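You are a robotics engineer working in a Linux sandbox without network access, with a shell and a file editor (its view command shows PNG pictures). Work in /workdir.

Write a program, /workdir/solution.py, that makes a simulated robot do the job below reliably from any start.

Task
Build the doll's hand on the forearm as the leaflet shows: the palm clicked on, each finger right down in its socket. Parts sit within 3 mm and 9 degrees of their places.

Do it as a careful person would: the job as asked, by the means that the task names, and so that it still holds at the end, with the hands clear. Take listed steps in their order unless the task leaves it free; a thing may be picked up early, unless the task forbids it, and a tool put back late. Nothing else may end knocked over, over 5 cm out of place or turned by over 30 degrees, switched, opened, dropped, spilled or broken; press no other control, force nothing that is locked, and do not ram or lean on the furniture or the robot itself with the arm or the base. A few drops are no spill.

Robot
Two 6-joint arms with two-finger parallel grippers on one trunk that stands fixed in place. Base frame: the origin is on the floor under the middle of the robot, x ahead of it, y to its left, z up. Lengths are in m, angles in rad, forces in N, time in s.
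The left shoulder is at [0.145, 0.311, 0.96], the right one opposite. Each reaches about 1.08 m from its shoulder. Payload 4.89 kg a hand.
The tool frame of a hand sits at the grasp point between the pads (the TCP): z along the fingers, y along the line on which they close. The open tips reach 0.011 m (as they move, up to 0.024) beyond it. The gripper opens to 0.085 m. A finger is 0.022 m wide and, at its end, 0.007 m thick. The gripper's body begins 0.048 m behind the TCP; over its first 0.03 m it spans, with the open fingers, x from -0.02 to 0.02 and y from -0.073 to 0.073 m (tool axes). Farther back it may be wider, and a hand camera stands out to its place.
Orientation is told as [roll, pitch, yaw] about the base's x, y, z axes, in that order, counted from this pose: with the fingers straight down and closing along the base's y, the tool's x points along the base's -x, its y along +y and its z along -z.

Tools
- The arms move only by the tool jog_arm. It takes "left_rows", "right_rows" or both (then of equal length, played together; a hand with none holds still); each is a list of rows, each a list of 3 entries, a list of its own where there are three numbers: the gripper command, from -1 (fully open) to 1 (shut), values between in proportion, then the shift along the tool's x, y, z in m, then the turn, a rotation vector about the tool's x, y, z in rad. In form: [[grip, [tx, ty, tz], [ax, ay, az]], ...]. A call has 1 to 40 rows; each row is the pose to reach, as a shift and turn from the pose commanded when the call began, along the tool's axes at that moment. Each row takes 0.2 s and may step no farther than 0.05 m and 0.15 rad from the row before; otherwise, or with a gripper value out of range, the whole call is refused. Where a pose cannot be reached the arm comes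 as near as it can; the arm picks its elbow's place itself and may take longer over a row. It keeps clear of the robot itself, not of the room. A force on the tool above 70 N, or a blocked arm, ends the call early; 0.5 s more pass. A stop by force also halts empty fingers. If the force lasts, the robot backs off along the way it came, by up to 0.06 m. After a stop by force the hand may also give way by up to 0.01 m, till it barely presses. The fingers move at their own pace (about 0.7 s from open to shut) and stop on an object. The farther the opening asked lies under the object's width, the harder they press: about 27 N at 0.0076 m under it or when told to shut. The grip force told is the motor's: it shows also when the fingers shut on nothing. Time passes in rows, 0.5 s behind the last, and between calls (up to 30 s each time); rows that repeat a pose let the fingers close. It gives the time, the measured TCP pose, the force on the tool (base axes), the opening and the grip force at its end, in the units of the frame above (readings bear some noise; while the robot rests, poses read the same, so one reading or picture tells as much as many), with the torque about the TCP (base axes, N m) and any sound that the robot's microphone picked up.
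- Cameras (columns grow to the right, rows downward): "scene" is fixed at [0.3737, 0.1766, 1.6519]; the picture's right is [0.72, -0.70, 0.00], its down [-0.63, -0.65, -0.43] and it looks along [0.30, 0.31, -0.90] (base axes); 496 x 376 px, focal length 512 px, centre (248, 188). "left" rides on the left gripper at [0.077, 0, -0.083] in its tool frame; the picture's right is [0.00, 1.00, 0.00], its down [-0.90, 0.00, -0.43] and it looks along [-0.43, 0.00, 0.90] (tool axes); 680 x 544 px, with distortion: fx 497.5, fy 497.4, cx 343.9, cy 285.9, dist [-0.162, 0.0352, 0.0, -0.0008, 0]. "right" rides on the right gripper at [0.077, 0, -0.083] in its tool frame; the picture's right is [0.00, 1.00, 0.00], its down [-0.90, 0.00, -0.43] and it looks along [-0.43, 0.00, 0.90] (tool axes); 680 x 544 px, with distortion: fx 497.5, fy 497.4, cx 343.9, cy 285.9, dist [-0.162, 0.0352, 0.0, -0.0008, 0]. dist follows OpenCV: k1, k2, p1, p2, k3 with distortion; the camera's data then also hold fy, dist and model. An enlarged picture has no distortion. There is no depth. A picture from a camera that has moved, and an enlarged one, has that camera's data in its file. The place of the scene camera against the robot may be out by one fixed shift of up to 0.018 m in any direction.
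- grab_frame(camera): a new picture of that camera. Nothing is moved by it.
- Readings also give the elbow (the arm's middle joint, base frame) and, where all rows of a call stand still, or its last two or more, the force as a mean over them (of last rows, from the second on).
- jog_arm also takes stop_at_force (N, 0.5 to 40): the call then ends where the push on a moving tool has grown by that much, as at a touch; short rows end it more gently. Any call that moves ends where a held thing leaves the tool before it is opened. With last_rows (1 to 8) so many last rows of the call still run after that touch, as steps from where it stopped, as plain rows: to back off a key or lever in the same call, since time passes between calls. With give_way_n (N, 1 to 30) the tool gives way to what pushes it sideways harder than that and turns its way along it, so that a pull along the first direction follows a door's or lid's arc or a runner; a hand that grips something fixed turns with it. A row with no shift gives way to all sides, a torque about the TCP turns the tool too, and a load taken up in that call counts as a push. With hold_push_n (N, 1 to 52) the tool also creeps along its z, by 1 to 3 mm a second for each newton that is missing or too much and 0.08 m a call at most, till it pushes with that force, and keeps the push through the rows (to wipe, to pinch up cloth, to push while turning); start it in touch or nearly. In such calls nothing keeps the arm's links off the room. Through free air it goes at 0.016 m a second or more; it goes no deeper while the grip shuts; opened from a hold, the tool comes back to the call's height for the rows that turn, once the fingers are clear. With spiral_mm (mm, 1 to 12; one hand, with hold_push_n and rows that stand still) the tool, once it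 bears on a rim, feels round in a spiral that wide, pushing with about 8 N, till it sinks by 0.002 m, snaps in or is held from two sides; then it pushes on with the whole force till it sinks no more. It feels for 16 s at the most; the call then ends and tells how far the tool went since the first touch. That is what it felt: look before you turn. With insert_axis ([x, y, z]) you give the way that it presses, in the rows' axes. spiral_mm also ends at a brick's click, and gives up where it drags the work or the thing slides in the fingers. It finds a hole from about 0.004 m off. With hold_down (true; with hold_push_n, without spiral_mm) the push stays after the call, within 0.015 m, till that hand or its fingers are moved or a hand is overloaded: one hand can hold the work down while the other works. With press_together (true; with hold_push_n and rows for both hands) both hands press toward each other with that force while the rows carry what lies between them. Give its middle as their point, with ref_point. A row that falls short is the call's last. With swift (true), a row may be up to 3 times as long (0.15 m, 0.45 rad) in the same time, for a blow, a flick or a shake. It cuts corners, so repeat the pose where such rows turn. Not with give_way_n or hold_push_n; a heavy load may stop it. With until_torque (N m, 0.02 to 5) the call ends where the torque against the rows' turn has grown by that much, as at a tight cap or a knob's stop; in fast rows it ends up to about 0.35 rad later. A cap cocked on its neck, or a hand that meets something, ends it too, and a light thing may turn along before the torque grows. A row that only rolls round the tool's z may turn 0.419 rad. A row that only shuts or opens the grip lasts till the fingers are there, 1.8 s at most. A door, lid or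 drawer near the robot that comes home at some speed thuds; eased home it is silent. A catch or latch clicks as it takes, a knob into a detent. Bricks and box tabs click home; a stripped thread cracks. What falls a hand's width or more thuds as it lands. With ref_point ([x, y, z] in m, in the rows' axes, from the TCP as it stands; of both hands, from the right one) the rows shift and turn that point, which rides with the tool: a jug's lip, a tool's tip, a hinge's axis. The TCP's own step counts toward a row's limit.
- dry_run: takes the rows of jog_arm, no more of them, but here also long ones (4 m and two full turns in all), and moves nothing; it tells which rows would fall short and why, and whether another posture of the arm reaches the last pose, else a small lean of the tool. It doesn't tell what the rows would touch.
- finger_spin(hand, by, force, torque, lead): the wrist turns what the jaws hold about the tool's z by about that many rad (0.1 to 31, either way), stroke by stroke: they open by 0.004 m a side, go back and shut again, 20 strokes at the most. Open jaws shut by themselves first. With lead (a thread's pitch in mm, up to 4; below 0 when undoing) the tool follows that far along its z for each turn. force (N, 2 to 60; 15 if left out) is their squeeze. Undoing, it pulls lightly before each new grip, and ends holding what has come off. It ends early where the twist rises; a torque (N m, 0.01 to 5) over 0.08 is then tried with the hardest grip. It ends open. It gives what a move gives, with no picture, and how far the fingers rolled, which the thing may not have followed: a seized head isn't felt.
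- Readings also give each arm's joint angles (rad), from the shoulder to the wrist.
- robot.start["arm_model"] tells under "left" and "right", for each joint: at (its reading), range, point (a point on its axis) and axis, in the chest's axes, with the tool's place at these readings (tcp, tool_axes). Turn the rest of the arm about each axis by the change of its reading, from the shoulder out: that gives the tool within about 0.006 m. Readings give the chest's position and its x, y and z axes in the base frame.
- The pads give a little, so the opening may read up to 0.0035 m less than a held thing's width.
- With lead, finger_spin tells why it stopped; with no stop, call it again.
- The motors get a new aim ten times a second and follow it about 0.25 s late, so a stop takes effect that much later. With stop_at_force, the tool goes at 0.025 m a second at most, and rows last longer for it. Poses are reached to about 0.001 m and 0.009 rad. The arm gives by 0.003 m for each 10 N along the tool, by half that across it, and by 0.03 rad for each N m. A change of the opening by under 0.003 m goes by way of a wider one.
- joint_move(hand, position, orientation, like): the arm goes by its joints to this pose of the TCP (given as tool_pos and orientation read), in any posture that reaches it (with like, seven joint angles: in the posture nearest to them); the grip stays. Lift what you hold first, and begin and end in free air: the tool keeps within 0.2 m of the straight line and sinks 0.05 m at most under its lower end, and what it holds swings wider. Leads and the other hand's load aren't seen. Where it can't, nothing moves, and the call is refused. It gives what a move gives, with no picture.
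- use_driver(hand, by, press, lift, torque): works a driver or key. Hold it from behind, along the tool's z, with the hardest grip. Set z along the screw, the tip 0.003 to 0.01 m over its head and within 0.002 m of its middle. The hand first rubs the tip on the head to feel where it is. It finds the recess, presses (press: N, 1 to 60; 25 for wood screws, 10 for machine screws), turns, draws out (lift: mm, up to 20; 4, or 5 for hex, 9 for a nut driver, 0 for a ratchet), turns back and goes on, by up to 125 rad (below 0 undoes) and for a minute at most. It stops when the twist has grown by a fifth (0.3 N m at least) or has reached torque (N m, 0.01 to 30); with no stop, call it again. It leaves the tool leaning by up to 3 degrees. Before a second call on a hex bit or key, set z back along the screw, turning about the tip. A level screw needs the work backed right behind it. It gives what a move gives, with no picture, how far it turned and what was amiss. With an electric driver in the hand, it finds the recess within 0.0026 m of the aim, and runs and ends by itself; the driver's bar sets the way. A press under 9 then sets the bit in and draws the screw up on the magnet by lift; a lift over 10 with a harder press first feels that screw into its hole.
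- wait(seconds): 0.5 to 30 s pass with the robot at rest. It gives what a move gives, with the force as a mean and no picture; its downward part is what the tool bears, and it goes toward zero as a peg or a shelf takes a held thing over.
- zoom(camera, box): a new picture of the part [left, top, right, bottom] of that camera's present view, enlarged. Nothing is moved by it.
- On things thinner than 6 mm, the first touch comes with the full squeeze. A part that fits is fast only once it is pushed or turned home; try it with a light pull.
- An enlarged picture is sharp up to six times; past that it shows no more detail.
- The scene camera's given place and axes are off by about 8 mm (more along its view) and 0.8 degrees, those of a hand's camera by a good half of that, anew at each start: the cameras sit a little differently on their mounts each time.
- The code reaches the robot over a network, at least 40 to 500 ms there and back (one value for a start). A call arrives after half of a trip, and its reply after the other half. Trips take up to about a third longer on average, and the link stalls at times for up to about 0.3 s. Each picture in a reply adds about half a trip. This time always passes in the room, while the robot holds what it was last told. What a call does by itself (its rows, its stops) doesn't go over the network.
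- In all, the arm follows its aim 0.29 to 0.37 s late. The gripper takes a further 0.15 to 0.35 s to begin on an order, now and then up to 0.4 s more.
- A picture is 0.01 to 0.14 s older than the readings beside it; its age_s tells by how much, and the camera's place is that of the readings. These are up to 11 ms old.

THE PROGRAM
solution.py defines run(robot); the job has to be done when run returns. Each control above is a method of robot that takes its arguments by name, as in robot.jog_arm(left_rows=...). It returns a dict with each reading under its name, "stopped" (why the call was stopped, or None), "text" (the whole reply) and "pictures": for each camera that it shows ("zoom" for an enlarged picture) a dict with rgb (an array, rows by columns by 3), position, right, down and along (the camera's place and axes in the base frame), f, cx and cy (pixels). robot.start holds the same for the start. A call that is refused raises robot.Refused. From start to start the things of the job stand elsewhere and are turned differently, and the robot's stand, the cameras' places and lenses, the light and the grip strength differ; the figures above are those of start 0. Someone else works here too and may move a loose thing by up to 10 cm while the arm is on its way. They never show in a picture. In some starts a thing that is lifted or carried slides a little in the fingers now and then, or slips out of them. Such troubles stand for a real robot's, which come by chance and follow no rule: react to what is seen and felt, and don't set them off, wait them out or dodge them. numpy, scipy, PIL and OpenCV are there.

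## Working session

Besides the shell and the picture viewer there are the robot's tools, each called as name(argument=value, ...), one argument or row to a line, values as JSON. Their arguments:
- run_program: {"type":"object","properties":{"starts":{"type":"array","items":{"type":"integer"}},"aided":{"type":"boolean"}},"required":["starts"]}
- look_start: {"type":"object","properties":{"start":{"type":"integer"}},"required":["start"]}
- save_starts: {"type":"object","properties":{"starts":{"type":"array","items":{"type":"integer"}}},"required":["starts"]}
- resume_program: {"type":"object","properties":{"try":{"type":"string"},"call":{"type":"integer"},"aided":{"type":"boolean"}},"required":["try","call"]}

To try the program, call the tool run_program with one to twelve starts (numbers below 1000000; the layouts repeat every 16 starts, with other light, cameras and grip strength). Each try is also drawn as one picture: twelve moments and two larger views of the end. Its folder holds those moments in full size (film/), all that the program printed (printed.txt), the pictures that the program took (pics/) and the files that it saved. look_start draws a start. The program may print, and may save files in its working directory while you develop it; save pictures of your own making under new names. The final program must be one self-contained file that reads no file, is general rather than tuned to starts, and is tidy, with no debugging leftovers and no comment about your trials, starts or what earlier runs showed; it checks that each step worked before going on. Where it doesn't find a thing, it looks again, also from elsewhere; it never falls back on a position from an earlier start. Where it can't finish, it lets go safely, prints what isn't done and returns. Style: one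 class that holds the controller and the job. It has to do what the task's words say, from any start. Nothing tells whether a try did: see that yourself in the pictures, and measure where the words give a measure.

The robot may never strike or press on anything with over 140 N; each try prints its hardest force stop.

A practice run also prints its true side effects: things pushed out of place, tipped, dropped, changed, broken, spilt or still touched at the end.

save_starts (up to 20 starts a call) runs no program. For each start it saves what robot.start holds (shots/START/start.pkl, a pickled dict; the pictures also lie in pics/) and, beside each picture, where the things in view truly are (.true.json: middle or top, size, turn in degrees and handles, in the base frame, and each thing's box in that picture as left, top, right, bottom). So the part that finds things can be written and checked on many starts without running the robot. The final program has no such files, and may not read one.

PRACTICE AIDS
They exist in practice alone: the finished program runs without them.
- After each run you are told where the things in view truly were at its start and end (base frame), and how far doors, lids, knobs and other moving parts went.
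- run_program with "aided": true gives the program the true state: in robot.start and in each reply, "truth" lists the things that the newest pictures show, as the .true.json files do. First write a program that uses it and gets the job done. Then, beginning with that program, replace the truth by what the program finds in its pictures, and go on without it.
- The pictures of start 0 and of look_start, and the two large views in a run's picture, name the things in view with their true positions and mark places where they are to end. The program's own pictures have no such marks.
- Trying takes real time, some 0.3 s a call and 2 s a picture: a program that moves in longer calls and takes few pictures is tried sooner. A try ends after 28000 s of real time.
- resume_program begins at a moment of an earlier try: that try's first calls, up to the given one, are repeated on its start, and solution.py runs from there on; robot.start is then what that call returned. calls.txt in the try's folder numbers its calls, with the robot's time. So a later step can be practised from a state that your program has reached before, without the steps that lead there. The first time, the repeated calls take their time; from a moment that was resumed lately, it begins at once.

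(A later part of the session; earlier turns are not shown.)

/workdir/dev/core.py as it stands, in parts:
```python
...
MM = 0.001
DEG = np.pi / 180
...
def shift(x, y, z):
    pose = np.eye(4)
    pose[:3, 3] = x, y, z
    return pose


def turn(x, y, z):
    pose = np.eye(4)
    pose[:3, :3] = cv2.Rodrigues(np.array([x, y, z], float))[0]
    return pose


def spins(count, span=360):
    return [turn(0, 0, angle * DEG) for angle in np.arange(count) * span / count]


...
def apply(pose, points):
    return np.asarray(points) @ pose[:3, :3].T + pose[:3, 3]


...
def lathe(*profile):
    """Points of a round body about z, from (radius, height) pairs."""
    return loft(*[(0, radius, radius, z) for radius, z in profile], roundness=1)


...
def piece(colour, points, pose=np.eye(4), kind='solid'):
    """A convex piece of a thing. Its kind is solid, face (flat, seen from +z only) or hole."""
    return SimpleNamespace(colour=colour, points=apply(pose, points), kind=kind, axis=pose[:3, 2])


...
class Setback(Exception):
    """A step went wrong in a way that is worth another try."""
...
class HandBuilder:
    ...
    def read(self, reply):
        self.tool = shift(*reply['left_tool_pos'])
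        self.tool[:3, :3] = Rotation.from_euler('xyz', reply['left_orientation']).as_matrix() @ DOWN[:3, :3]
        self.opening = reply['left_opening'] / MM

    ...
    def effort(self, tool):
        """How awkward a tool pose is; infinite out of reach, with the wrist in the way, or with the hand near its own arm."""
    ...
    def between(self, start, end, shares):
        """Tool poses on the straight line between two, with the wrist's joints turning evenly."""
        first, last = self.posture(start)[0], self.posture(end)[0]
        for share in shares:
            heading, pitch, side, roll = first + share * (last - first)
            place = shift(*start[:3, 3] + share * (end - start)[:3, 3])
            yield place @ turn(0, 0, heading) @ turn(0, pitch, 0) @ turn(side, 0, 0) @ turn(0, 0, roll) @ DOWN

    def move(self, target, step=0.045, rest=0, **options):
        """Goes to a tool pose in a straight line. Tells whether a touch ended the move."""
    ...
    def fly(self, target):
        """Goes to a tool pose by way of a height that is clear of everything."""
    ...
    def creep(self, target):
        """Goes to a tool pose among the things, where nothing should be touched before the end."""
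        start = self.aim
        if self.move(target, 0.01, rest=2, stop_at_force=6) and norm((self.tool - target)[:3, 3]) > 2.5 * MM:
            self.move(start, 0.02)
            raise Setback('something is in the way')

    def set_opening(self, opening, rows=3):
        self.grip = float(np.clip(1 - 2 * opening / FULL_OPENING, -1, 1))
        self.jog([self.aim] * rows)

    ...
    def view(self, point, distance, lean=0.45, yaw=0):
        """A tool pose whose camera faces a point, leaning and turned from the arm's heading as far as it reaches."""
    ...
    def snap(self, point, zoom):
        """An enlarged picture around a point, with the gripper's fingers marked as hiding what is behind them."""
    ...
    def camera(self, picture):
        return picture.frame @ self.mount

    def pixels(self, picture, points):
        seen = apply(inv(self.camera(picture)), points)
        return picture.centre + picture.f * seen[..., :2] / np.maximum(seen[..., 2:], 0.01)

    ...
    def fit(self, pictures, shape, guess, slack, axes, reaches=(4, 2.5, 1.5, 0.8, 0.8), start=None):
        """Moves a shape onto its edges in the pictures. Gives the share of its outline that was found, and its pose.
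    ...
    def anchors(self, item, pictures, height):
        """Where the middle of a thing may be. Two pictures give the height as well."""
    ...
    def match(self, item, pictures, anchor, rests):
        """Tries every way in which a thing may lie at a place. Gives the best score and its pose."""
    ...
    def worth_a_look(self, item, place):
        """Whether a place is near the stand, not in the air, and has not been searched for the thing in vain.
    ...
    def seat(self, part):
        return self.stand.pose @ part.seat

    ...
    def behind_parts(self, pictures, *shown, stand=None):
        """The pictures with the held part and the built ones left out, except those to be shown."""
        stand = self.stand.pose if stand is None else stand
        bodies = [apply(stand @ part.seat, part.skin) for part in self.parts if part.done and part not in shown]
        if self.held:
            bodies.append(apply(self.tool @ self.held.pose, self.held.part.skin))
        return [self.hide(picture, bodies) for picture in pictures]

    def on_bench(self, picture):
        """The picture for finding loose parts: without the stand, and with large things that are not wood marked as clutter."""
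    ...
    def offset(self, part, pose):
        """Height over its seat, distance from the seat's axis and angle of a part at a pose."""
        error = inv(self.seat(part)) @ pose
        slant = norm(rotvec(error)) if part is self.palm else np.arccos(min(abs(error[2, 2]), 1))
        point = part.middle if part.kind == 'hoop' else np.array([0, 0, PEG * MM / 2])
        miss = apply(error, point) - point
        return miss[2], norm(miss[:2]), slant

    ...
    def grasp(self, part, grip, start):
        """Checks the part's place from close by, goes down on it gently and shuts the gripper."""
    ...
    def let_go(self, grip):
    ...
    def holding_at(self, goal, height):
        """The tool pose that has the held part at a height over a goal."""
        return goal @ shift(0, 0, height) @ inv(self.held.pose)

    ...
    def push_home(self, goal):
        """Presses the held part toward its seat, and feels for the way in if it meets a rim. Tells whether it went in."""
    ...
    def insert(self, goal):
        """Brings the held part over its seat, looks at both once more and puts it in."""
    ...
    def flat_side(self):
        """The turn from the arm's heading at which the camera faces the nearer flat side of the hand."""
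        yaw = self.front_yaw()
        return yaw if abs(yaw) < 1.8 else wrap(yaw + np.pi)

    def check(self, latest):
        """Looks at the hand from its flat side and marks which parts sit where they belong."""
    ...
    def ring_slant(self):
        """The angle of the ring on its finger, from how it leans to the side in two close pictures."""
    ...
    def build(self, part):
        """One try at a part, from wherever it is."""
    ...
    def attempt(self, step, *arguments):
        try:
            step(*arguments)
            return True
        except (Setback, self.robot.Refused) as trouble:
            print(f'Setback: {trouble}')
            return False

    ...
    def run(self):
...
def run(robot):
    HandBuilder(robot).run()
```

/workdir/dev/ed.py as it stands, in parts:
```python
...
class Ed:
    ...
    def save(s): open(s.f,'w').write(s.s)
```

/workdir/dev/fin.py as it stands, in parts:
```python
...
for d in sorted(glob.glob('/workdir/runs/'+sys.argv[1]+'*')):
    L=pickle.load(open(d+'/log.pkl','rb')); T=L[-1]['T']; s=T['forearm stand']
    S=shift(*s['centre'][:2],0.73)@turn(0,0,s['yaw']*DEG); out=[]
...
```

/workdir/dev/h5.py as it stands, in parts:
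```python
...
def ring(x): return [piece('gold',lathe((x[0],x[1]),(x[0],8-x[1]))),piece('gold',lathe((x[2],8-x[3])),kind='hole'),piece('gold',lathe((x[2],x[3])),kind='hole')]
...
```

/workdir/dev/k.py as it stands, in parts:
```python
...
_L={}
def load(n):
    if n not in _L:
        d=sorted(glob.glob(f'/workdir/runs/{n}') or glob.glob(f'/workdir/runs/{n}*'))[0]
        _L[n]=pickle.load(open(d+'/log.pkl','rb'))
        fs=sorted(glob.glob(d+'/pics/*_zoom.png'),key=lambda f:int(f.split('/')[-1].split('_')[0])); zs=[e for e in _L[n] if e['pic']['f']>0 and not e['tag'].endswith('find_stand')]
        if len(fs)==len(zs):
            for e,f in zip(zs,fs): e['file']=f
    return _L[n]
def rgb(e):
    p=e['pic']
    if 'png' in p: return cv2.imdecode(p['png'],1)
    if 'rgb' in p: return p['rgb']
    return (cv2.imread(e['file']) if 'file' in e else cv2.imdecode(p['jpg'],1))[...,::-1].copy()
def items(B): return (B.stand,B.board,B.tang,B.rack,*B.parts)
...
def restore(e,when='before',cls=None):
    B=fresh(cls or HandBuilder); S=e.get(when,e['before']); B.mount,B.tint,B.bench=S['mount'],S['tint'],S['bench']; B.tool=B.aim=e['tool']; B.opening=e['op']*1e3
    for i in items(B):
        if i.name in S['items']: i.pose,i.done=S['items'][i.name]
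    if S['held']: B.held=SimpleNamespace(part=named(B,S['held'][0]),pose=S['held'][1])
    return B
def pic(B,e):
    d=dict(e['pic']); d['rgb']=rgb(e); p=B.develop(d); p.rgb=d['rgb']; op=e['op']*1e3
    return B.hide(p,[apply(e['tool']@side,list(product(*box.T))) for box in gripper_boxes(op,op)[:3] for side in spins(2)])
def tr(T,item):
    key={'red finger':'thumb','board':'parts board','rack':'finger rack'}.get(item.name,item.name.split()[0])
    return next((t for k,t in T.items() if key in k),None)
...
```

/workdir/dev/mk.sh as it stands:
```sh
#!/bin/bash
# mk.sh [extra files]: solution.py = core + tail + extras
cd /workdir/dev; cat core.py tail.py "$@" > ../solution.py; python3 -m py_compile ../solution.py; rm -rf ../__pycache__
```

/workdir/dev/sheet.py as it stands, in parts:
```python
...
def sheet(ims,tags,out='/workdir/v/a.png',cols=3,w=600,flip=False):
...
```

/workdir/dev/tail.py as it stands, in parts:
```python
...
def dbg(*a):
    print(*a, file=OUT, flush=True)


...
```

View /workdir/v/a.png

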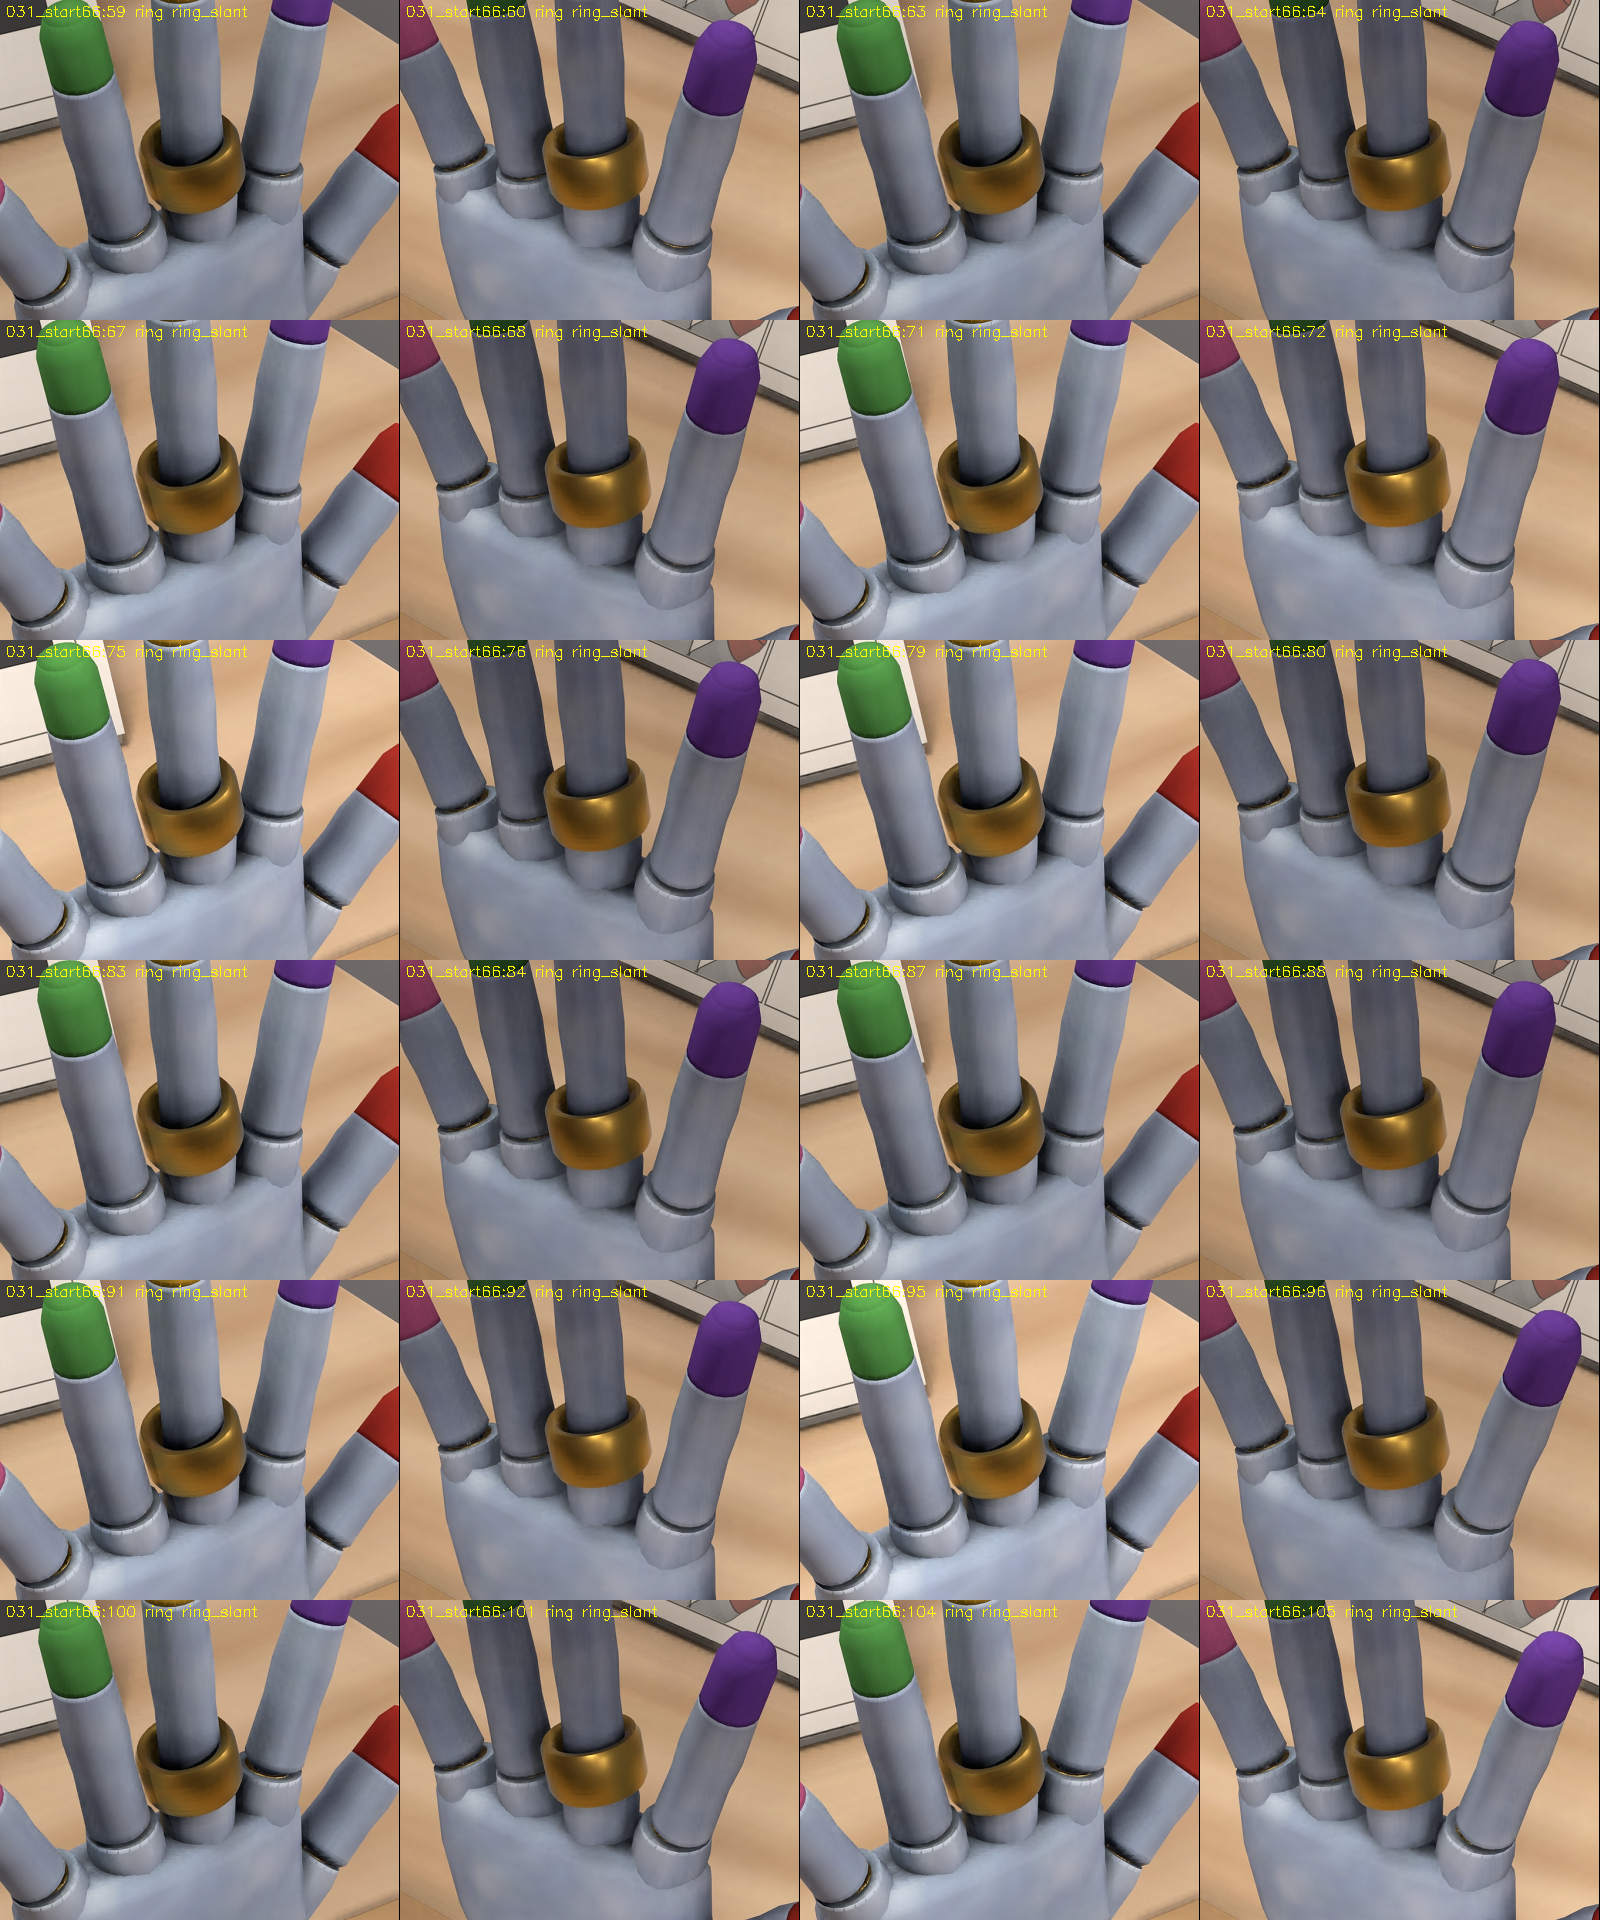

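```bash
cd /workdir/dev; ls ../runs | tail -40 | tr '\n' ' '; grep -h EXP ../runs/029*/dbg.txt ../runs/030*/dbg.txt | cut -c1-130; cat t8.py; cat res.py
```

```text
025_start35 025_start41 026_start33 026_start34 026_start36 026_start38 026_start40 026_start41 027_start33 027_start34 027_start36 027_start40 027_start41 027_start44 028_start45 028_start46 028_start47 028_start48 028_start49 028_start50 028_start51 028_start52 028_start53 028_start54 028_start55 028_start59 029_start62 029_start64 030_start62 030_start64 031_start56 031_start57 031_start58 031_start60 031_start61 031_start63 031_start66 031_start70 031_start75 031_start78 EXP 0 v0 op 13.9 dy 0.4 at [0.2 0.5 1.3] tilt 3 yaw -147.0 z 0.874 finger 0
EXP 1 v1 op 14.1 dy 0.4 at [0.3 1.1 0.3] tilt 7 yaw -146.0 z 0.874 finger 5
EXP 2 v2 op 13.7 dy -0.8 at [ 0.3 -0.8  2.9] tilt 5 yaw -145.0 z 0.874 finger 0
EXP 3 v0 op 13.9 dy -0.4 at [-0.3  0.5 -0.9] tilt 2 yaw -143.0 z 0.873 finger 0
EXP 4 v1 op 13.8 dy -0.4 at [ 0.1 -0.6  1.7] tilt 5 yaw -143.0 z 0.874 finger 3
EXP 5 v2 op 13.9 dy 0.4 at [-0.2  0.3  2. ] tilt 4 yaw -144.0 z 0.873 finger 0
EXP 6 v0 op 13.9 dy 0.0 at [0.  0.3 1.9] tilt 5 yaw -144.0 z 0.874 finger 0
EXP 7 v1 op 14.0 dy 0.0 at [-0.7  0.6 -0.1] tilt 3 yaw -145.0 z 0.873 finger 0
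EXP 8 v2 op 14.1 dy -0.8 at [ 0.2 -0.8  3. ] tilt 5 yaw -144.0 z 0.873 finger 0
EXP 9 v0 op 14.3 dy 0.0 at [-0.3  0.3  0.6] tilt 1 yaw -144.0 z 0.873 finger 0
EXP 10 v1 op 14.0 dy 0.4 at [0.4 0.6 2. ] tilt 10 yaw -144.0 z 0.873 finger 2
EXP 11 v2 op 14.0 dy 0.8 at [-0.5  0.9  3. ] tilt 1 yaw -147.0 z 0.873 finger 0
EXP 12 v0 op 14.0 dy 0.0 at [-1.2  0.5  0.8] tilt 6 yaw -147.0 z 0.874 finger 0
EXP 13 v1 op 14.1 dy 0.0 at [0.4 0.2 0.6] tilt 5 yaw -146.0 z 0.873 finger 0
EXP 14 v2 op 14.0 dy 0.0 at [-0.1  0.1  2.7] tilt 8 yaw -144.0 z 0.873 finger 0
EXP 15 v0 op 14.0 dy -0.8 at [ 0.4  0.1 -0.4] tilt 8 yaw -144.0 z 0.873 finger 0
EXP 16 v1 op 13.9 dy 0.0 at [-0.   0.2  1.9] tilt 6 yaw -145.0 z 0.873 finger 0
EXP 17 v2 op 13.8 dy 0.0 at [-0.3  0.1  3.2] tilt 6 yaw -145.0 z 0.873 finger 0
EXP 18 v0 op 14.1 dy 0.0 at [ 0.8 -0.2 -1.3] tilt 5 yaw -145.0 z 0.873 finger 0
EXP 19 v1 op 13.9 dy -0.4 at [ 0.7 -0.6  1.9] tilt 10 yaw -145.0 z 0.873 finger 2
EXP 20 v2 op 14.1 dy -0.8 at [ 0.2 -1.   2.6] tilt 4 yaw -148.0 z 0.874 finger 0
EXP 21 v0 op 14.0 dy 0.0 at [-0.3  0.3 -0.9] tilt 3 yaw -146.0 z 0.873 finger 0
EXP 22 v1 op 13.8 dy 0.8 at [-0.3  1.1  0.7] tilt 5 yaw -146.0 z 0.873 finger 0
EXP 23 v2 op 14.4 dy -0.8 at [-0.  -0.5  2.9] tilt 3 yaw -144.0 z 0.873 finger 0
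EXP 0 v0 op 13.9 dy 0.4 at [ 0.9  0.7 -0.3] tilt 8 yaw -148.0 z 0.873 finger 0
EXP 1 v1 op 14.1 dy 0.4 at [-0.1  1.2  1.2] tilt 1 yaw -146.0 z 0.873 finger 0
EXP 2 v2 op 13.9 dy -0.8 at [ 0.1 -1.   3.4] tilt 1 yaw -146.0 z 0.873 finger 0
EXP 3 v0 op 14.1 dy -0.4 at [-0.  -0.5  0.7] tilt 5 yaw -146.0 z 0.874 finger 2
EXP 4 v1 op 14.3 dy -0.4 at [ 0.7 -0.6  0.3] tilt 4 yaw -145.0 z 0.874 finger 0
EXP 5 v2 op 13.8 dy 0.4 at [ 0.4 -0.2  1.8] tilt 13 yaw -144.0 z 0.873 finger 5
EXP 6 v0 op 14.0 dy 0.0 at [-0.6  0.4  0.2] tilt 7 yaw -146.0 z 0.873 finger 0
EXP 7 v1 op 13.9 dy 0.0 at [-0.1  0.9  1.4] tilt 5 yaw -145.0 z 0.873 finger 0
EXP 8 v2 op 14.0 dy -0.8 at [-0.4  0.4  2.2] tilt 12 yaw -145.0 z 0.873 finger 5
EXP 9 v0 op 14.1 dy 0.0 at [-0.2  0.2  0.1] tilt 12 yaw -145.0 z 0.873 finger 5
EXP 10 v1 op 14.1 dy 0.4 at [-0.   0.3  0.5] tilt 9 yaw -145.0 z 0.873 finger 1
EXP 11 v2 op 13.9 dy 0.8 at [0.7 0.6 2.5] tilt 12 yaw -146.0 z 0.873 finger 4
EXP 12 v0 op 14.3 dy 0.0 at [-0.7  0.8 -0.3] tilt 6 yaw -147.0 z 0.873 finger 0
EXP 13 v1 op 14.4 dy 0.0 at [ 0.  -0.4  1.1] tilt 6 yaw -148.0 z 0.874 finger 1
EXP 14 v2 op 14.5 dy 0.0 at [-0.4  0.6  2.1] tilt 5 yaw -145.0 z 0.873 finger 0
EXP 15 v0 op 13.9 dy -0.8 at [ 0.1 -0.3  1.2] tilt 10 yaw -145.0 z 0.873 finger 1
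EXP 16 v1 op 14.0 dy 0.0 at [0.3 0.5 0.5] tilt 5 yaw -146.0 z 0.873 finger 0
EXP 17 v2 op 13.9 dy 0.0 at [ 0.3 -0.1  2.3] tilt 7 yaw -147.0 z 0.873 finger 0
EXP 18 v0 op 14.0 dy 0.0 at [-0.2  0.9  1.8] tilt 5 yaw -147.0 z 0.874 finger 0
EXP 19 v1 op 14.2 dy -0.4 at [ 0.2 -0.8  1. ] tilt 2 yaw -146.0 z 0.873 finger 0
EXP 20 v2 op 13.9 dy -0.8 at [-0.1 -1.4  2.9] tilt 13 yaw -145.0 z 0.873 finger 6
EXP 21 v0 op 13.9 dy 0.0 at [-0.1  0.1  0.1] tilt 4 yaw -146.0 z 0.874 finger 0
EXP 22 v1 op 14.1 dy 0.8 at [0.6 0.4 0. ] tilt 3 yaw -151.0 z 0.874 finger 0
EXP 23 v2 op 14.3 dy -0.8 at [-1.1 -1.   3. ] tilt 12 yaw -147.0 z 0.873 finger 5
from k import *
import itertools
D=[]
for n in ('030_start62','030_start64'):
    L=[e for e in load(n) if e['part'].startswith('exp')]
    for a,b in zip(L[::2],L[1::2]):
        B=restore(a); D.append((B,[pic(restore(e),e) for e in (a,b)],a['T']['gold ring']['tilt'],n+a['part']))
def shape(ro,z0,ri,zi,round_=None):
    prof=[(ro,z0),(ro,8-z0)]+([(ro-round_,0),(ro-round_,8)] if round_ else [])
    return [piece('gold',lathe(*prof))]+([piece('gold',lathe((ri,zi)),kind='hole')] if ri else [])
def test(sh,reaches,show=False,starts=1):
    R=[];S=[]
    for B,P,t,n in D:
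        seat=B.seat(B.ring); ax=seat@shift(*B.ring.middle)
        tips=[None]+[ax@s@turn(0.17,0,0)@inv(ax@s)@seat for s in spins(4)]*(starts>1)
        q,pose=max((B.fit(P,sh,seat,(2,2,2,20,20,0.1),ax,reaches,tip) for tip in tips),key=first)
        m=np.degrees(B.offset(B.ring,pose)[2]); R.append((t,m,q))
        if show and abs(t-m)>show: S+=[cv2.resize(draw(B,p,[(sh,pose)])[150:400,210:470],None,fx=2,fy=2) for p in P]; print(n,t,round(m,1),round(q,2))
    R=np.array(R); e=R[:,1]-R[:,0]
    if S: sheet(S[:12],['']*12,cols=4,w=420,flip=True)
    return f'bias {e.mean():.1f} sd {e.std():.1f} range {e.min():.1f} {e.max():.1f} q {R[:,2].mean():.2f} {R[:,2].min():.2f}'
if __name__=='__main__':
  for name,sh in (('now',D[0][0].ring.shape),('solid',shape(6.8,.8,0,0)),('top hole',shape(6.8,.8,4.96,7.76)),('round',shape(6.8,.6,4.96,7.6,.6)),('round nohole',shape(6.8,.6,0,7.6,.6))):
    for re_ in ((3,2,1.2,.8,.8),(3,2,1.2,.8,.5,.4,.4)):
        print(name,re_,test(sh,re_))
# res.py run call [pic index] -> x_res.py
import sys,os,base64
from k import *
run,call=sys.argv[1],int(sys.argv[2]); d='/workdir/runs/'+run
if os.path.exists(d+'/states.pkl'):
    start,states=pickle.load(open(d+'/states.pkl','rb')); S=states[call]
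else:
    s0=Fake(int(run.split('start')[1])%16).start
    start={k:v for k,v in s0.items() if k not in('pictures','truth')}; start['pictures']={'left':{k:v for k,v in s0['pictures']['left'].items() if k!='rgb'}}
    S=load(run)[int(sys.argv[3])]['after']
open('x_res.py','w').write('RESUME = %r\n'%base64.b64encode(pickle.dumps((start,S,call))).decode())
print({k:v[1] for k,v in S['items'].items()},S['held'] and S['held'][0])
```

```bash
cd /workdir/dev; cat > u1.py <<'E'
from k import *
import os
D=[];N=[]
for d in sorted(glob.glob('/workdir/runs/0[12389]*'))+sorted(glob.glob('/workdir/runs/03*')):
    n=os.path.basename(d)
    if int(n[:3])<17 or not os.path.exists(d+'/log.pkl') or any(n==x[0] for x in D+N): continue
    L=load(n); got=0
    for i,e in enumerate(L):
        if e['tag'].endswith('check') and 'gold ring' in e['T']:
            S=e.get('after',e['before']); st=S['items']['stand'][0]; t=e['T']['gold ring']
            on=t['centre'][2]>0.86
            if e['part']=='ring' and on and got<1: D.append((n,i,{k:v for k,v in e.items()})); got+=1
            if e['part']=='purple finger' and not on and not any(x[0]==n for x in N): N.append((n,i,e))
    del _L[n]
pickle.dump((D,N),open('/tmp/ringchecks.pkl','wb')); print(len(D),len(N))
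E
sed -i 's/^from k import \*/from k import *\nfrom k import _L/' u1.py; python3 u1.py
cat > u2.py <<'E'
from k import *
D,N=pickle.load(open('/tmp/ringchecks.pkl','rb'))
def chk(e,colour):
    B=restore(e,'after'); p=pic(B,e); ring=B.ring; seat=B.seat(ring)
    pics=B.behind_parts([p],ring,B.palm,B.cuff)
    sh=[piece(colour,q.points) for q in ring.shape if q.kind!='hole']
    pr=pics,sh,seat,(0.7,0.7,5,4,4,2),seat@shift(0,0,6*MM)
    q,pose=max((B.fit(*pr,np.geomspace(4,ring.coarseness,5),seat@shift(0,0,h*MM)) for h in (0,6,12)),key=first)
    return q,B.offset(ring,pose),B,p,pose
if __name__=='__main__':
    R=[]
    for n,i,e in D:
        q,o,B,p,pose=chk(e,'gold'); c=B.pixels(p,apply(B.seat(B.ring),B.ring.middle)).astype(int)
        R.append((q,n,cv2.resize(np.clip(p.rgb[c[1]-50:c[1]+50,c[0]-50:c[0]+50]*1.3,0,255).astype(np.uint8),None,fx=2,fy=2),o))
    R.sort(key=first); print([round(r[0],2) for r in R])
    sheet([r[2] for r in R[:24]],[f'{r[1][4:]} {r[0]:.2f} {r[3][0]*1e3:.1f}' for r in R[:24]],cols=8,w=200,flip=True)
    print('absent',sorted(round(chk(e,'gold')[0],2) for n,i,e in N)[-10:])
E
python3 u2.py
```

```text
49 56
[0.32, 0.39, 0.4, 0.4, 0.41, 0.41, 0.41, 0.42, 0.42, 0.43, 0.44, 0.46, 0.47, 0.47, 0.47, 0.47, 0.48, 0.49, 0.49, 0.49, 0.49, 0.49, 0.49, 0.49, 0.5, 0.5, 0.5, 0.51, 0.51, 0.51, 0.53, 0.53, 0.54, 0.54, 0.55, 0.55, 0.55, 0.56, 0.56, 0.57, 0.58, 0.58, 0.59, 0.61, 0.61, 0.62, 0.63, 0.63, 0.67]
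absent [0.0, 0.0, 0.0, 0.0, 0.0, 0.0, 0.0, 0.0, 0.02, 0.02]
```

View /workdir/v/a.png

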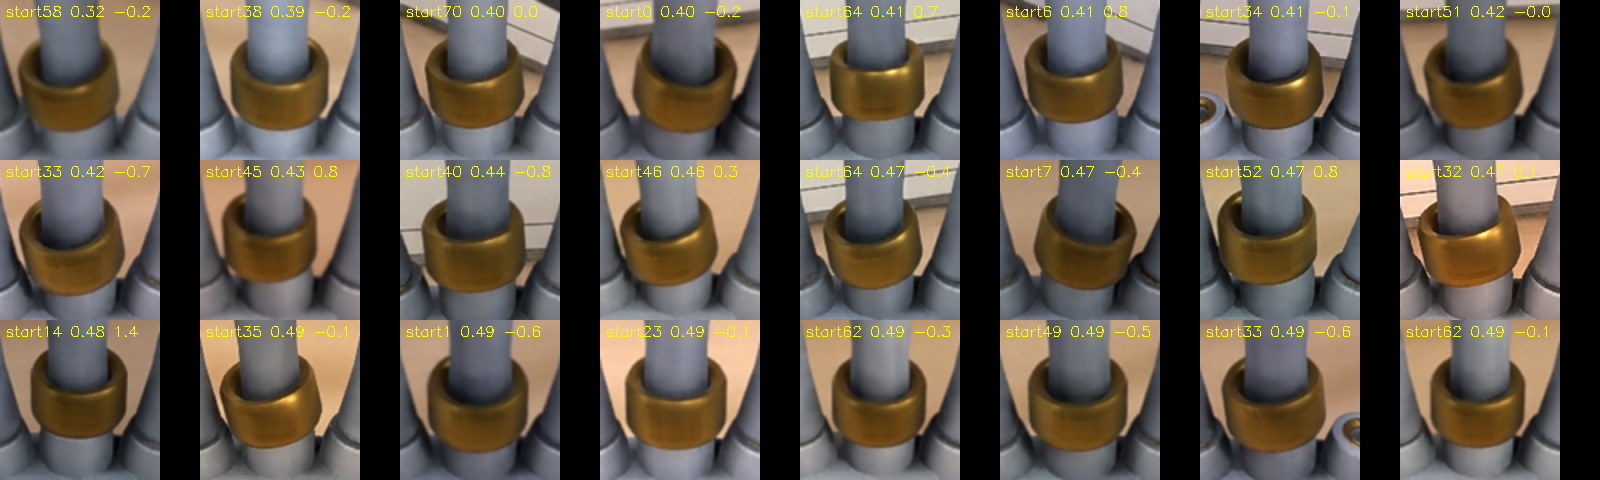

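```bash
cd /workdir/dev; cat > u3.py <<'E'
from k import *
from k import _L
import os,collections
R=collections.defaultdict(list)
for d in sorted(glob.glob('/workdir/runs/0*')):
    n=os.path.basename(d)
    if int(n[:3])<17 or not os.path.exists(d+'/log.pkl') or int(n[:3]) in (29,30): continue
    L=load(n); seen=set()
    for i,e in enumerate(L):
        if e['tag'].endswith('check') and 'forearm stand' in e['T'] and e['part'] not in seen and 'after' in e:
            seen.add(e['part'])
            B=restore(e,'after'); p=pic(B,e); k=[x.name for x in B.parts].index(e['part'])
            if np.linalg.norm(B.stand.pose[:2,3]-e['T']['forearm stand']['centre'][:2])>0.003: continue
            for part in B.parts[k:k+2]:
                t=tr(e['T'],part); seat=B.seat(part)
                if t is None: dist=1
                else: dist=norm(apply(seat,[0.0037*(part.name=='palm'),0,t['size'][2]/2])-t['centre'])
                if 0.004<dist<0.04: continue
                pics=B.behind_parts([p],part,B.palm,B.cuff)
                pr=pics,[q for q in part.shape if q.kind!='hole'],seat,(0.7,0.7,5,4,4,2),seat@shift(0,0,6*MM)
                q,pose=max((B.fit(*pr,np.geomspace(4,part.coarseness,5),seat@shift(0,0,h*MM)) for h in (0,6,12)),key=first)
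                R[part.name,dist<0.004].append((round(q,2),n[4:]+':%d'%i))
    del _L[n]
for k in sorted(R):
    v=sorted(R[k]); print(k,len(v),v[:4] if k[1] else v[-4:])
E
python3 u3.py
```

```text
('cuff', np.False_) 24 [(0.18, 'start36:14'), (0.18, 'start41:14'), (0.18, 'start43:14'), (0.19, 'start44:14')]
('cuff', np.True_) 39 [(0.6, 'start56:15'), (0.6, 'start75:15'), (0.61, 'start15:15'), (0.61, 'start50:15')]
('green finger', np.False_) 68 [(0.11, 'start48:34'), (0.13, 'start32:54'), (0.13, 'start63:34'), (0.16, 'start32:72')]
('green finger', np.True_) 37 [(0.7, 'start47:40'), (0.7, 'start63:40'), (0.71, 'start0:40'), (0.73, 'start15:40')]
('palm', np.False_) 86 [(0.21, 'start54:15'), (0.21, 'start70:15'), (0.22, 'start33:26'), (0.22, 'start43:26')]
('palm', np.True_) 37 [(0.63, 'start48:21'), (0.64, 'start47:21'), (0.65, 'start0:21'), (0.65, 'start63:21')]
('pink finger', np.False_) 77 [(0.24, 'start78:21'), (0.26, 'start47:21'), (0.28, 'start23:23'), (0.33, 'start55:28')]
('pink finger', np.True_) 37 [(0.7, 'start47:28'), (0.72, 'start63:28'), (0.73, 'start48:28'), (0.74, 'start15:28')]
('purple finger', np.False_) 69 [(0.11, 'start6:51'), (0.12, 'start38:79'), (0.12, 'start38:94'), (0.14, 'start54:46')]
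('purple finger', np.True_) 34 [(0.72, 'start70:52'), (0.73, 'start54:52'), (0.73, 'start6:57'), (0.75, 'start0:52')]
('red finger', np.False_) 70 [(0.08, 'start70:28'), (0.09, 'start34:40'), (0.09, 'start38:50'), (0.1, 'start6:33')]
('red finger', np.True_) 37 [(0.77, 'start45:34'), (0.8, 'start10:36'), (0.8, 'start58:37'), (0.81, 'start70:34')]
('ring', np.False_) 65 [(0.0, 'start7:54'), (0.0, 'start9:52'), (0.02, 'start41:113'), (0.02, 'start41:136')]
('ring', np.True_) 32 [(0.32, 'start58:61'), (0.4, 'start0:61'), (0.4, 'start70:58'), (0.41, 'start6:72')]
('yellow finger', np.False_) 68 [(0.14, 'start70:40'), (0.15, 'start32:99'), (0.21, 'start32:75'), (0.23, 'start32:87')]
('yellow finger', np.True_) 36 [(0.6, 'start6:51'), (0.62, 'start48:49'), (0.63, 'start0:46'), (0.66, 'start70:46')]
```

```bash
cd /workdir/dev; cat > u4.py <<'E'
from k import *
from k import _L
import os,collections
R=collections.defaultdict(list)
for d in sorted(glob.glob('/workdir/runs/0*')):
    n=os.path.basename(d)
    if int(n[:3]) not in (19,20,21,22,23,24,28,29,31) or not os.path.exists(d+'/log.pkl'): continue
    L=load(n); c=0
    for i,e in enumerate(L):
        if e['tag'].endswith('locate') and e['part'] in('cuff','pink finger') and c<2:
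            c+=1
            B=restore(e); p=B.on_bench(pic(B,e)); Y=B.fingers[3]; t=e['T'].get('yellow-tipped finger')
            for a in B.anchors(Y,[p],B.bench+Y.middle[2]):
                if not B.worth_a_look(Y,a): continue
                s,pose=B.match(Y,[p],a,Y.rests)
                if s>0.3:
                    true=t is not None and norm(pose[:2,3]-t['centre'][:2])<0.03
                    R[true].append((round(s,2),round(B.match(B.tang,[p],a,B.tang.rests)[0],2),round(B.match(B.ring,[p],a,B.ring.rests)[0],2),n[4:]+':%d'%i))
    del _L[n]
for k in R: print(k,len(R[k]),[(float(a),float(b),float(c),d) for a,b,c,d in sorted(R[k],key=lambda r:r[0]-r[1])][:30])
E
time python3 u4.py
```

```text
False 37 [(0.39, 0.98, 0.87, 'start41:15'), (0.4, 0.97, 0.75, 'start34:9'), (0.45, 1.01, 0.76, 'start43:15'), (0.44, 0.99, 0.8, 'start41:9'), (0.43, 0.97, 0.74, 'start66:9'), (0.46, 0.99, 0.76, 'start32:15'), (0.43, 0.95, 0.77, 'start50:9'), (0.45, 0.96, 0.73, 'start32:9'), (0.44, 0.95, 0.72, 'start35:9'), (0.44, 0.94, 0.76, 'start47:9'), (0.46, 0.95, 0.77, 'start43:9'), (0.46, 0.95, 0.75, 'start63:9'), (0.48, 0.96, 0.79, 'start33:15'), (0.48, 0.96, 0.78, 'start34:15'), (0.51, 0.99, 0.74, 'start35:15'), (0.48, 0.96, 0.78, 'start59:9'), (0.48, 0.96, 0.76, 'start62:9'), (0.47, 0.95, 0.81, 'start75:9'), (0.47, 0.94, 0.82, 'start33:9'), (0.47, 0.94, 0.78, 'start48:9'), (0.47, 0.94, 0.79, 'start57:9'), (0.48, 0.94, 0.77, 'start64:9'), (0.5, 0.95, 0.77, 'start49:9'), (0.5, 0.95, 0.84, 'start61:20'), (0.53, 0.96, 0.79, 'start53:9'), (0.54, 0.97, 0.88, 'start78:9'), (0.54, 0.96, 0.72, 'start46:9'), (0.51, 0.92, 0.8, 'start61:9'), (0.46, 0.87, 0.72, 'start51:9'), (0.51, 0.89, 0.83, 'start45:9')]
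True 25 [(0.9, 0.78, 0.82, 'start32:15'), (0.83, 0.64, 0.76, 'start47:22'), (0.93, 0.73, 0.82, 'start43:15'), (0.84, 0.63, 0.79, 'start45:22'), (0.86, 0.64, 0.75, 'start59:22'), (0.89, 0.65, 0.75, 'start70:22'), (0.87, 0.62, 0.76, 'start56:22'), (0.89, 0.63, 0.79, 'start57:22'), (0.93, 0.66, 0.82, 'start43:15'), (0.85, 0.58, 0.73, 'start49:22'), (0.93, 0.66, 0.77, 'start63:22'), (0.84, 0.57, 0.79, 'start75:22'), (0.92, 0.64, 0.75, 'start35:15'), (0.87, 0.59, 0.8, 'start46:22'), (0.93, 0.64, 0.74, 'start54:22'), (0.89, 0.58, 0.76, 'start52:22'), (0.94, 0.62, 0.78, 'start78:22'), (0.9, 0.58, 0.83, 'start53:22'), (0.87, 0.54, 0.77, 'start64:22'), (0.9, 0.57, 0.75, 'start62:22'), (0.91, 0.58, 0.78, 'start60:22'), (0.87, 0.53, 0.79, 'start48:22'), (0.94, 0.6, 0.71, 'start50:22'), (0.91, 0.56, 0.81, 'start51:22'), (0.95, 0.59, 0.8, 'start66:22')]
real	0m56.209s
user	0m55.892s
sys	0m0.492s
```

```bash
cd /workdir/dev; cp core.py core_031.py; cat > /tmp/e.py <<'E'
import sys; sys.path.insert(0,'/workdir/dev')
from ed import Ed
e=Ed()
e('''        """Tries a thing on each likely patch. Gives the best pose, or None. Ring and tang must beat each other."""''',
  '''        """Tries a thing on each likely patch. Gives the best pose, or None. A rival of like colour must not fit better."""''')
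e('''        rival = {'ring': self.tang, 'tang': self.ring}.get(item.name)
''','''        rivals = {'ring': (self.tang, 0), 'tang': (self.ring, 0), 'yellow finger': (self.tang, 0.25)}
        rival, lead = rivals.get(item.name, (None, 0))
''')
e("rival.rests)[0] > score)):","rival.rests)[0] > score + lead)):")
e('''            slab = item.colour == 'board'
            if not item.done and item is not without:
''','''            slab = item.colour == 'board'
            if slab and item.pose is not None and not self.worth_a_look(item, item.pose[:3, 3]):
                item.pose = None
            if not item.done and item is not without:
''')
e("part.pose = pose if quality > 0.33 else None","part.pose = pose if quality > (0.15 if part is self.ring else 0.4) else None")
e('''        if plan is None:
            raise Setback(f'there is no room''','''        if plan is None:
            for item in self.loose():
                item.pose = None
            raise Setback(f'there is no room''')
e('''    def clouds(self, without=None):''','''    def loose(self):
        """The things on the bench whose places are known, without the stand and what is built on it."""
        return [item for item in (self.board, self.tang, self.rack, *self.parts) if item.pose is not None and not item.done]

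    def clouds(self, without=None):''')
e('''        known = [other for other in (self.stand, self.board, self.tang, self.rack, *self.parts) if other.pose is not None and not other.done]
''','''        known = [self.stand, *self.loose()]
''')
e.between('    def ring_slant(self):','    def build(self, part):','''    def ring_lean(self):
        """How the ring is tipped on its seat, as a rotation vector, from how it leans to the side in two close pictures."""
        seat, planes = self.seat(self.ring), []
        middle = seat @ shift(*self.ring.middle)
        band = [piece('gold', lathe((6.65, 0.5), (6.65, 7.5))), piece('gold', lathe((5.3, 7.7)), kind='hole')]
        for yaw in (-0.6, 0.6):
            self.fly(self.view(middle[:3, 3], 0.2, 1, self.flat_side() + yaw))
            picture = self.snap(middle[:3, 3], 5)
            quality, pose = self.fit([picture], band, seat, (3, 3, 3, 20, 20, 0.1), middle, (3, 2, 1.2, 0.8, 0.8))
            if quality < 0.2:
                raise Setback('the ring is hard to make out')
            planes.append(np.cross((self.camera(picture) - pose)[:3, 3], pose[:3, 2]))
        axis = np.cross(*planes) @ seat[:3, :3]
        return np.cross([0, 0, 1], axis / axis[2])

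    def level_ring(self):
        """The ring rests on a narrow rim and may tip as it is let go: takes it as it lies and rights it, till it is level."""
        ring = self.ring
        for limit in np.linspace(5.5, 8, 10):
            ring.done = False
            lean = self.ring_lean()
            if norm(lean) < limit * DEG:
                ring.done = True
                return
            pivot = self.seat(ring) @ shift(0, 0, -2 * MM)
            tipped = pivot @ turn(*lean) @ inv(pivot)
            ring.pose, self.failed_grasps = tipped @ self.seat(ring), []
            plan = self.plan(ring)
            if plan is None:
                raise Setback('there is no room to right the ring')
            self.grasp(ring, plan.grip, plan.start)
            goal = inv(tipped) @ self.held.taken
            self.move(self.holding_at(goal, 4 * MM), 0.002, rest=2)
            self.push_home(inv(self.stand.pose) @ goal)
            self.let_go(plan.grip)
            self.check(ring)
            if not all(part.done for part in self.parts):
                break
        ring.done = False

''')
e.save()
e=Ed('tail.py') if False else None
E
cat ed.py; python3 /tmp/e.py; sed -i "s/^after('ring_slant'.*/after('ring_lean', lambda s, r: f'{norm(r) \/ DEG:.1f} {r \/ DEG} true {s.truth(s.ring) and s.truth(s.ring)[\"tilt\"]} finger {s.truth(s.fingers[3]) and s.truth(s.fingers[3])[\"tilt\"]} q {s.qs[-2:]}')/" tail.py; grep -n ring_lean tail.py core.py
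cat > x_ring2.py <<'E'


MAXCALLS = 1000


def MAIN(B):
    B.run()
    rng = np.random.default_rng(int(B.robot.start['pictures']['left']['f'] * 100))
    ring = B.ring
    grip = min((g for g in ring.grips if abs(g.pose[2, 2]) > 0.999), key=lambda g: g.cost)
    for k in range(7):
        seat = B.seat(ring)
        goal = min((seat @ s for s in spins(2)), key=lambda p: B.effort(p @ grip.pose))
        tool = goal @ grip.pose
        B.set_opening(grip.opening, 1)
        B.fly(tool @ shift(0, 0, -0.045))
        B.creep(tool)
        B.set_opening(0, 4)
        a = rng.uniform(0, 6.3)
        B.move(goal @ shift(1.2 * MM * np.cos(a), 1.2 * MM * np.sin(a), 2 * MM) @ turn(-0.15 * np.sin(a), 0.15 * np.cos(a), 0) @ grip.pose, rest=3)
        B.set_opening(grip.opening)
        B.move(B.aim @ shift(0, 0, -0.05))
        dbg(f'EXP {k} a {a:.1f}')
        B.attempt(B.check, ring)
        B.attempt(B.level_ring)
E
./mk.sh x_ring2.py; python3 -c "import ast;ast.parse(open('/workdir/solution.py').read())"
```

```text
import sys
class Ed:
    def __init__(s,f='/workdir/dev/core.py'): s.f=f; s.s=open(f).read()
    def __call__(s,a,b):
        assert s.s.count(a)==1,(s.s.count(a),a)
        s.s=s.s.replace(a,b)
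    def between(s,a,b,new):
        assert s.s.count(a)==1,(s.s.count(a),a)
        i=s.s.index(a); j=s.s.index(b,i+1); s.s=s.s[:i]+new+s.s[j:]
    def save(s): open(s.f,'w').write(s.s)
tail.py:145:after('ring_lean', lambda s, r: f'{norm(r) / DEG:.1f} {r / DEG} true {s.truth(s.ring) and s.truth(s.ring)["tilt"]} finger {s.truth(s.fingers[3]) and s.truth(s.fingers[3])["tilt"]} q {s.qs[-2:]}')
core.py:1249:    def ring_lean(self):
core.py:1269:            lean = self.ring_lean()
```

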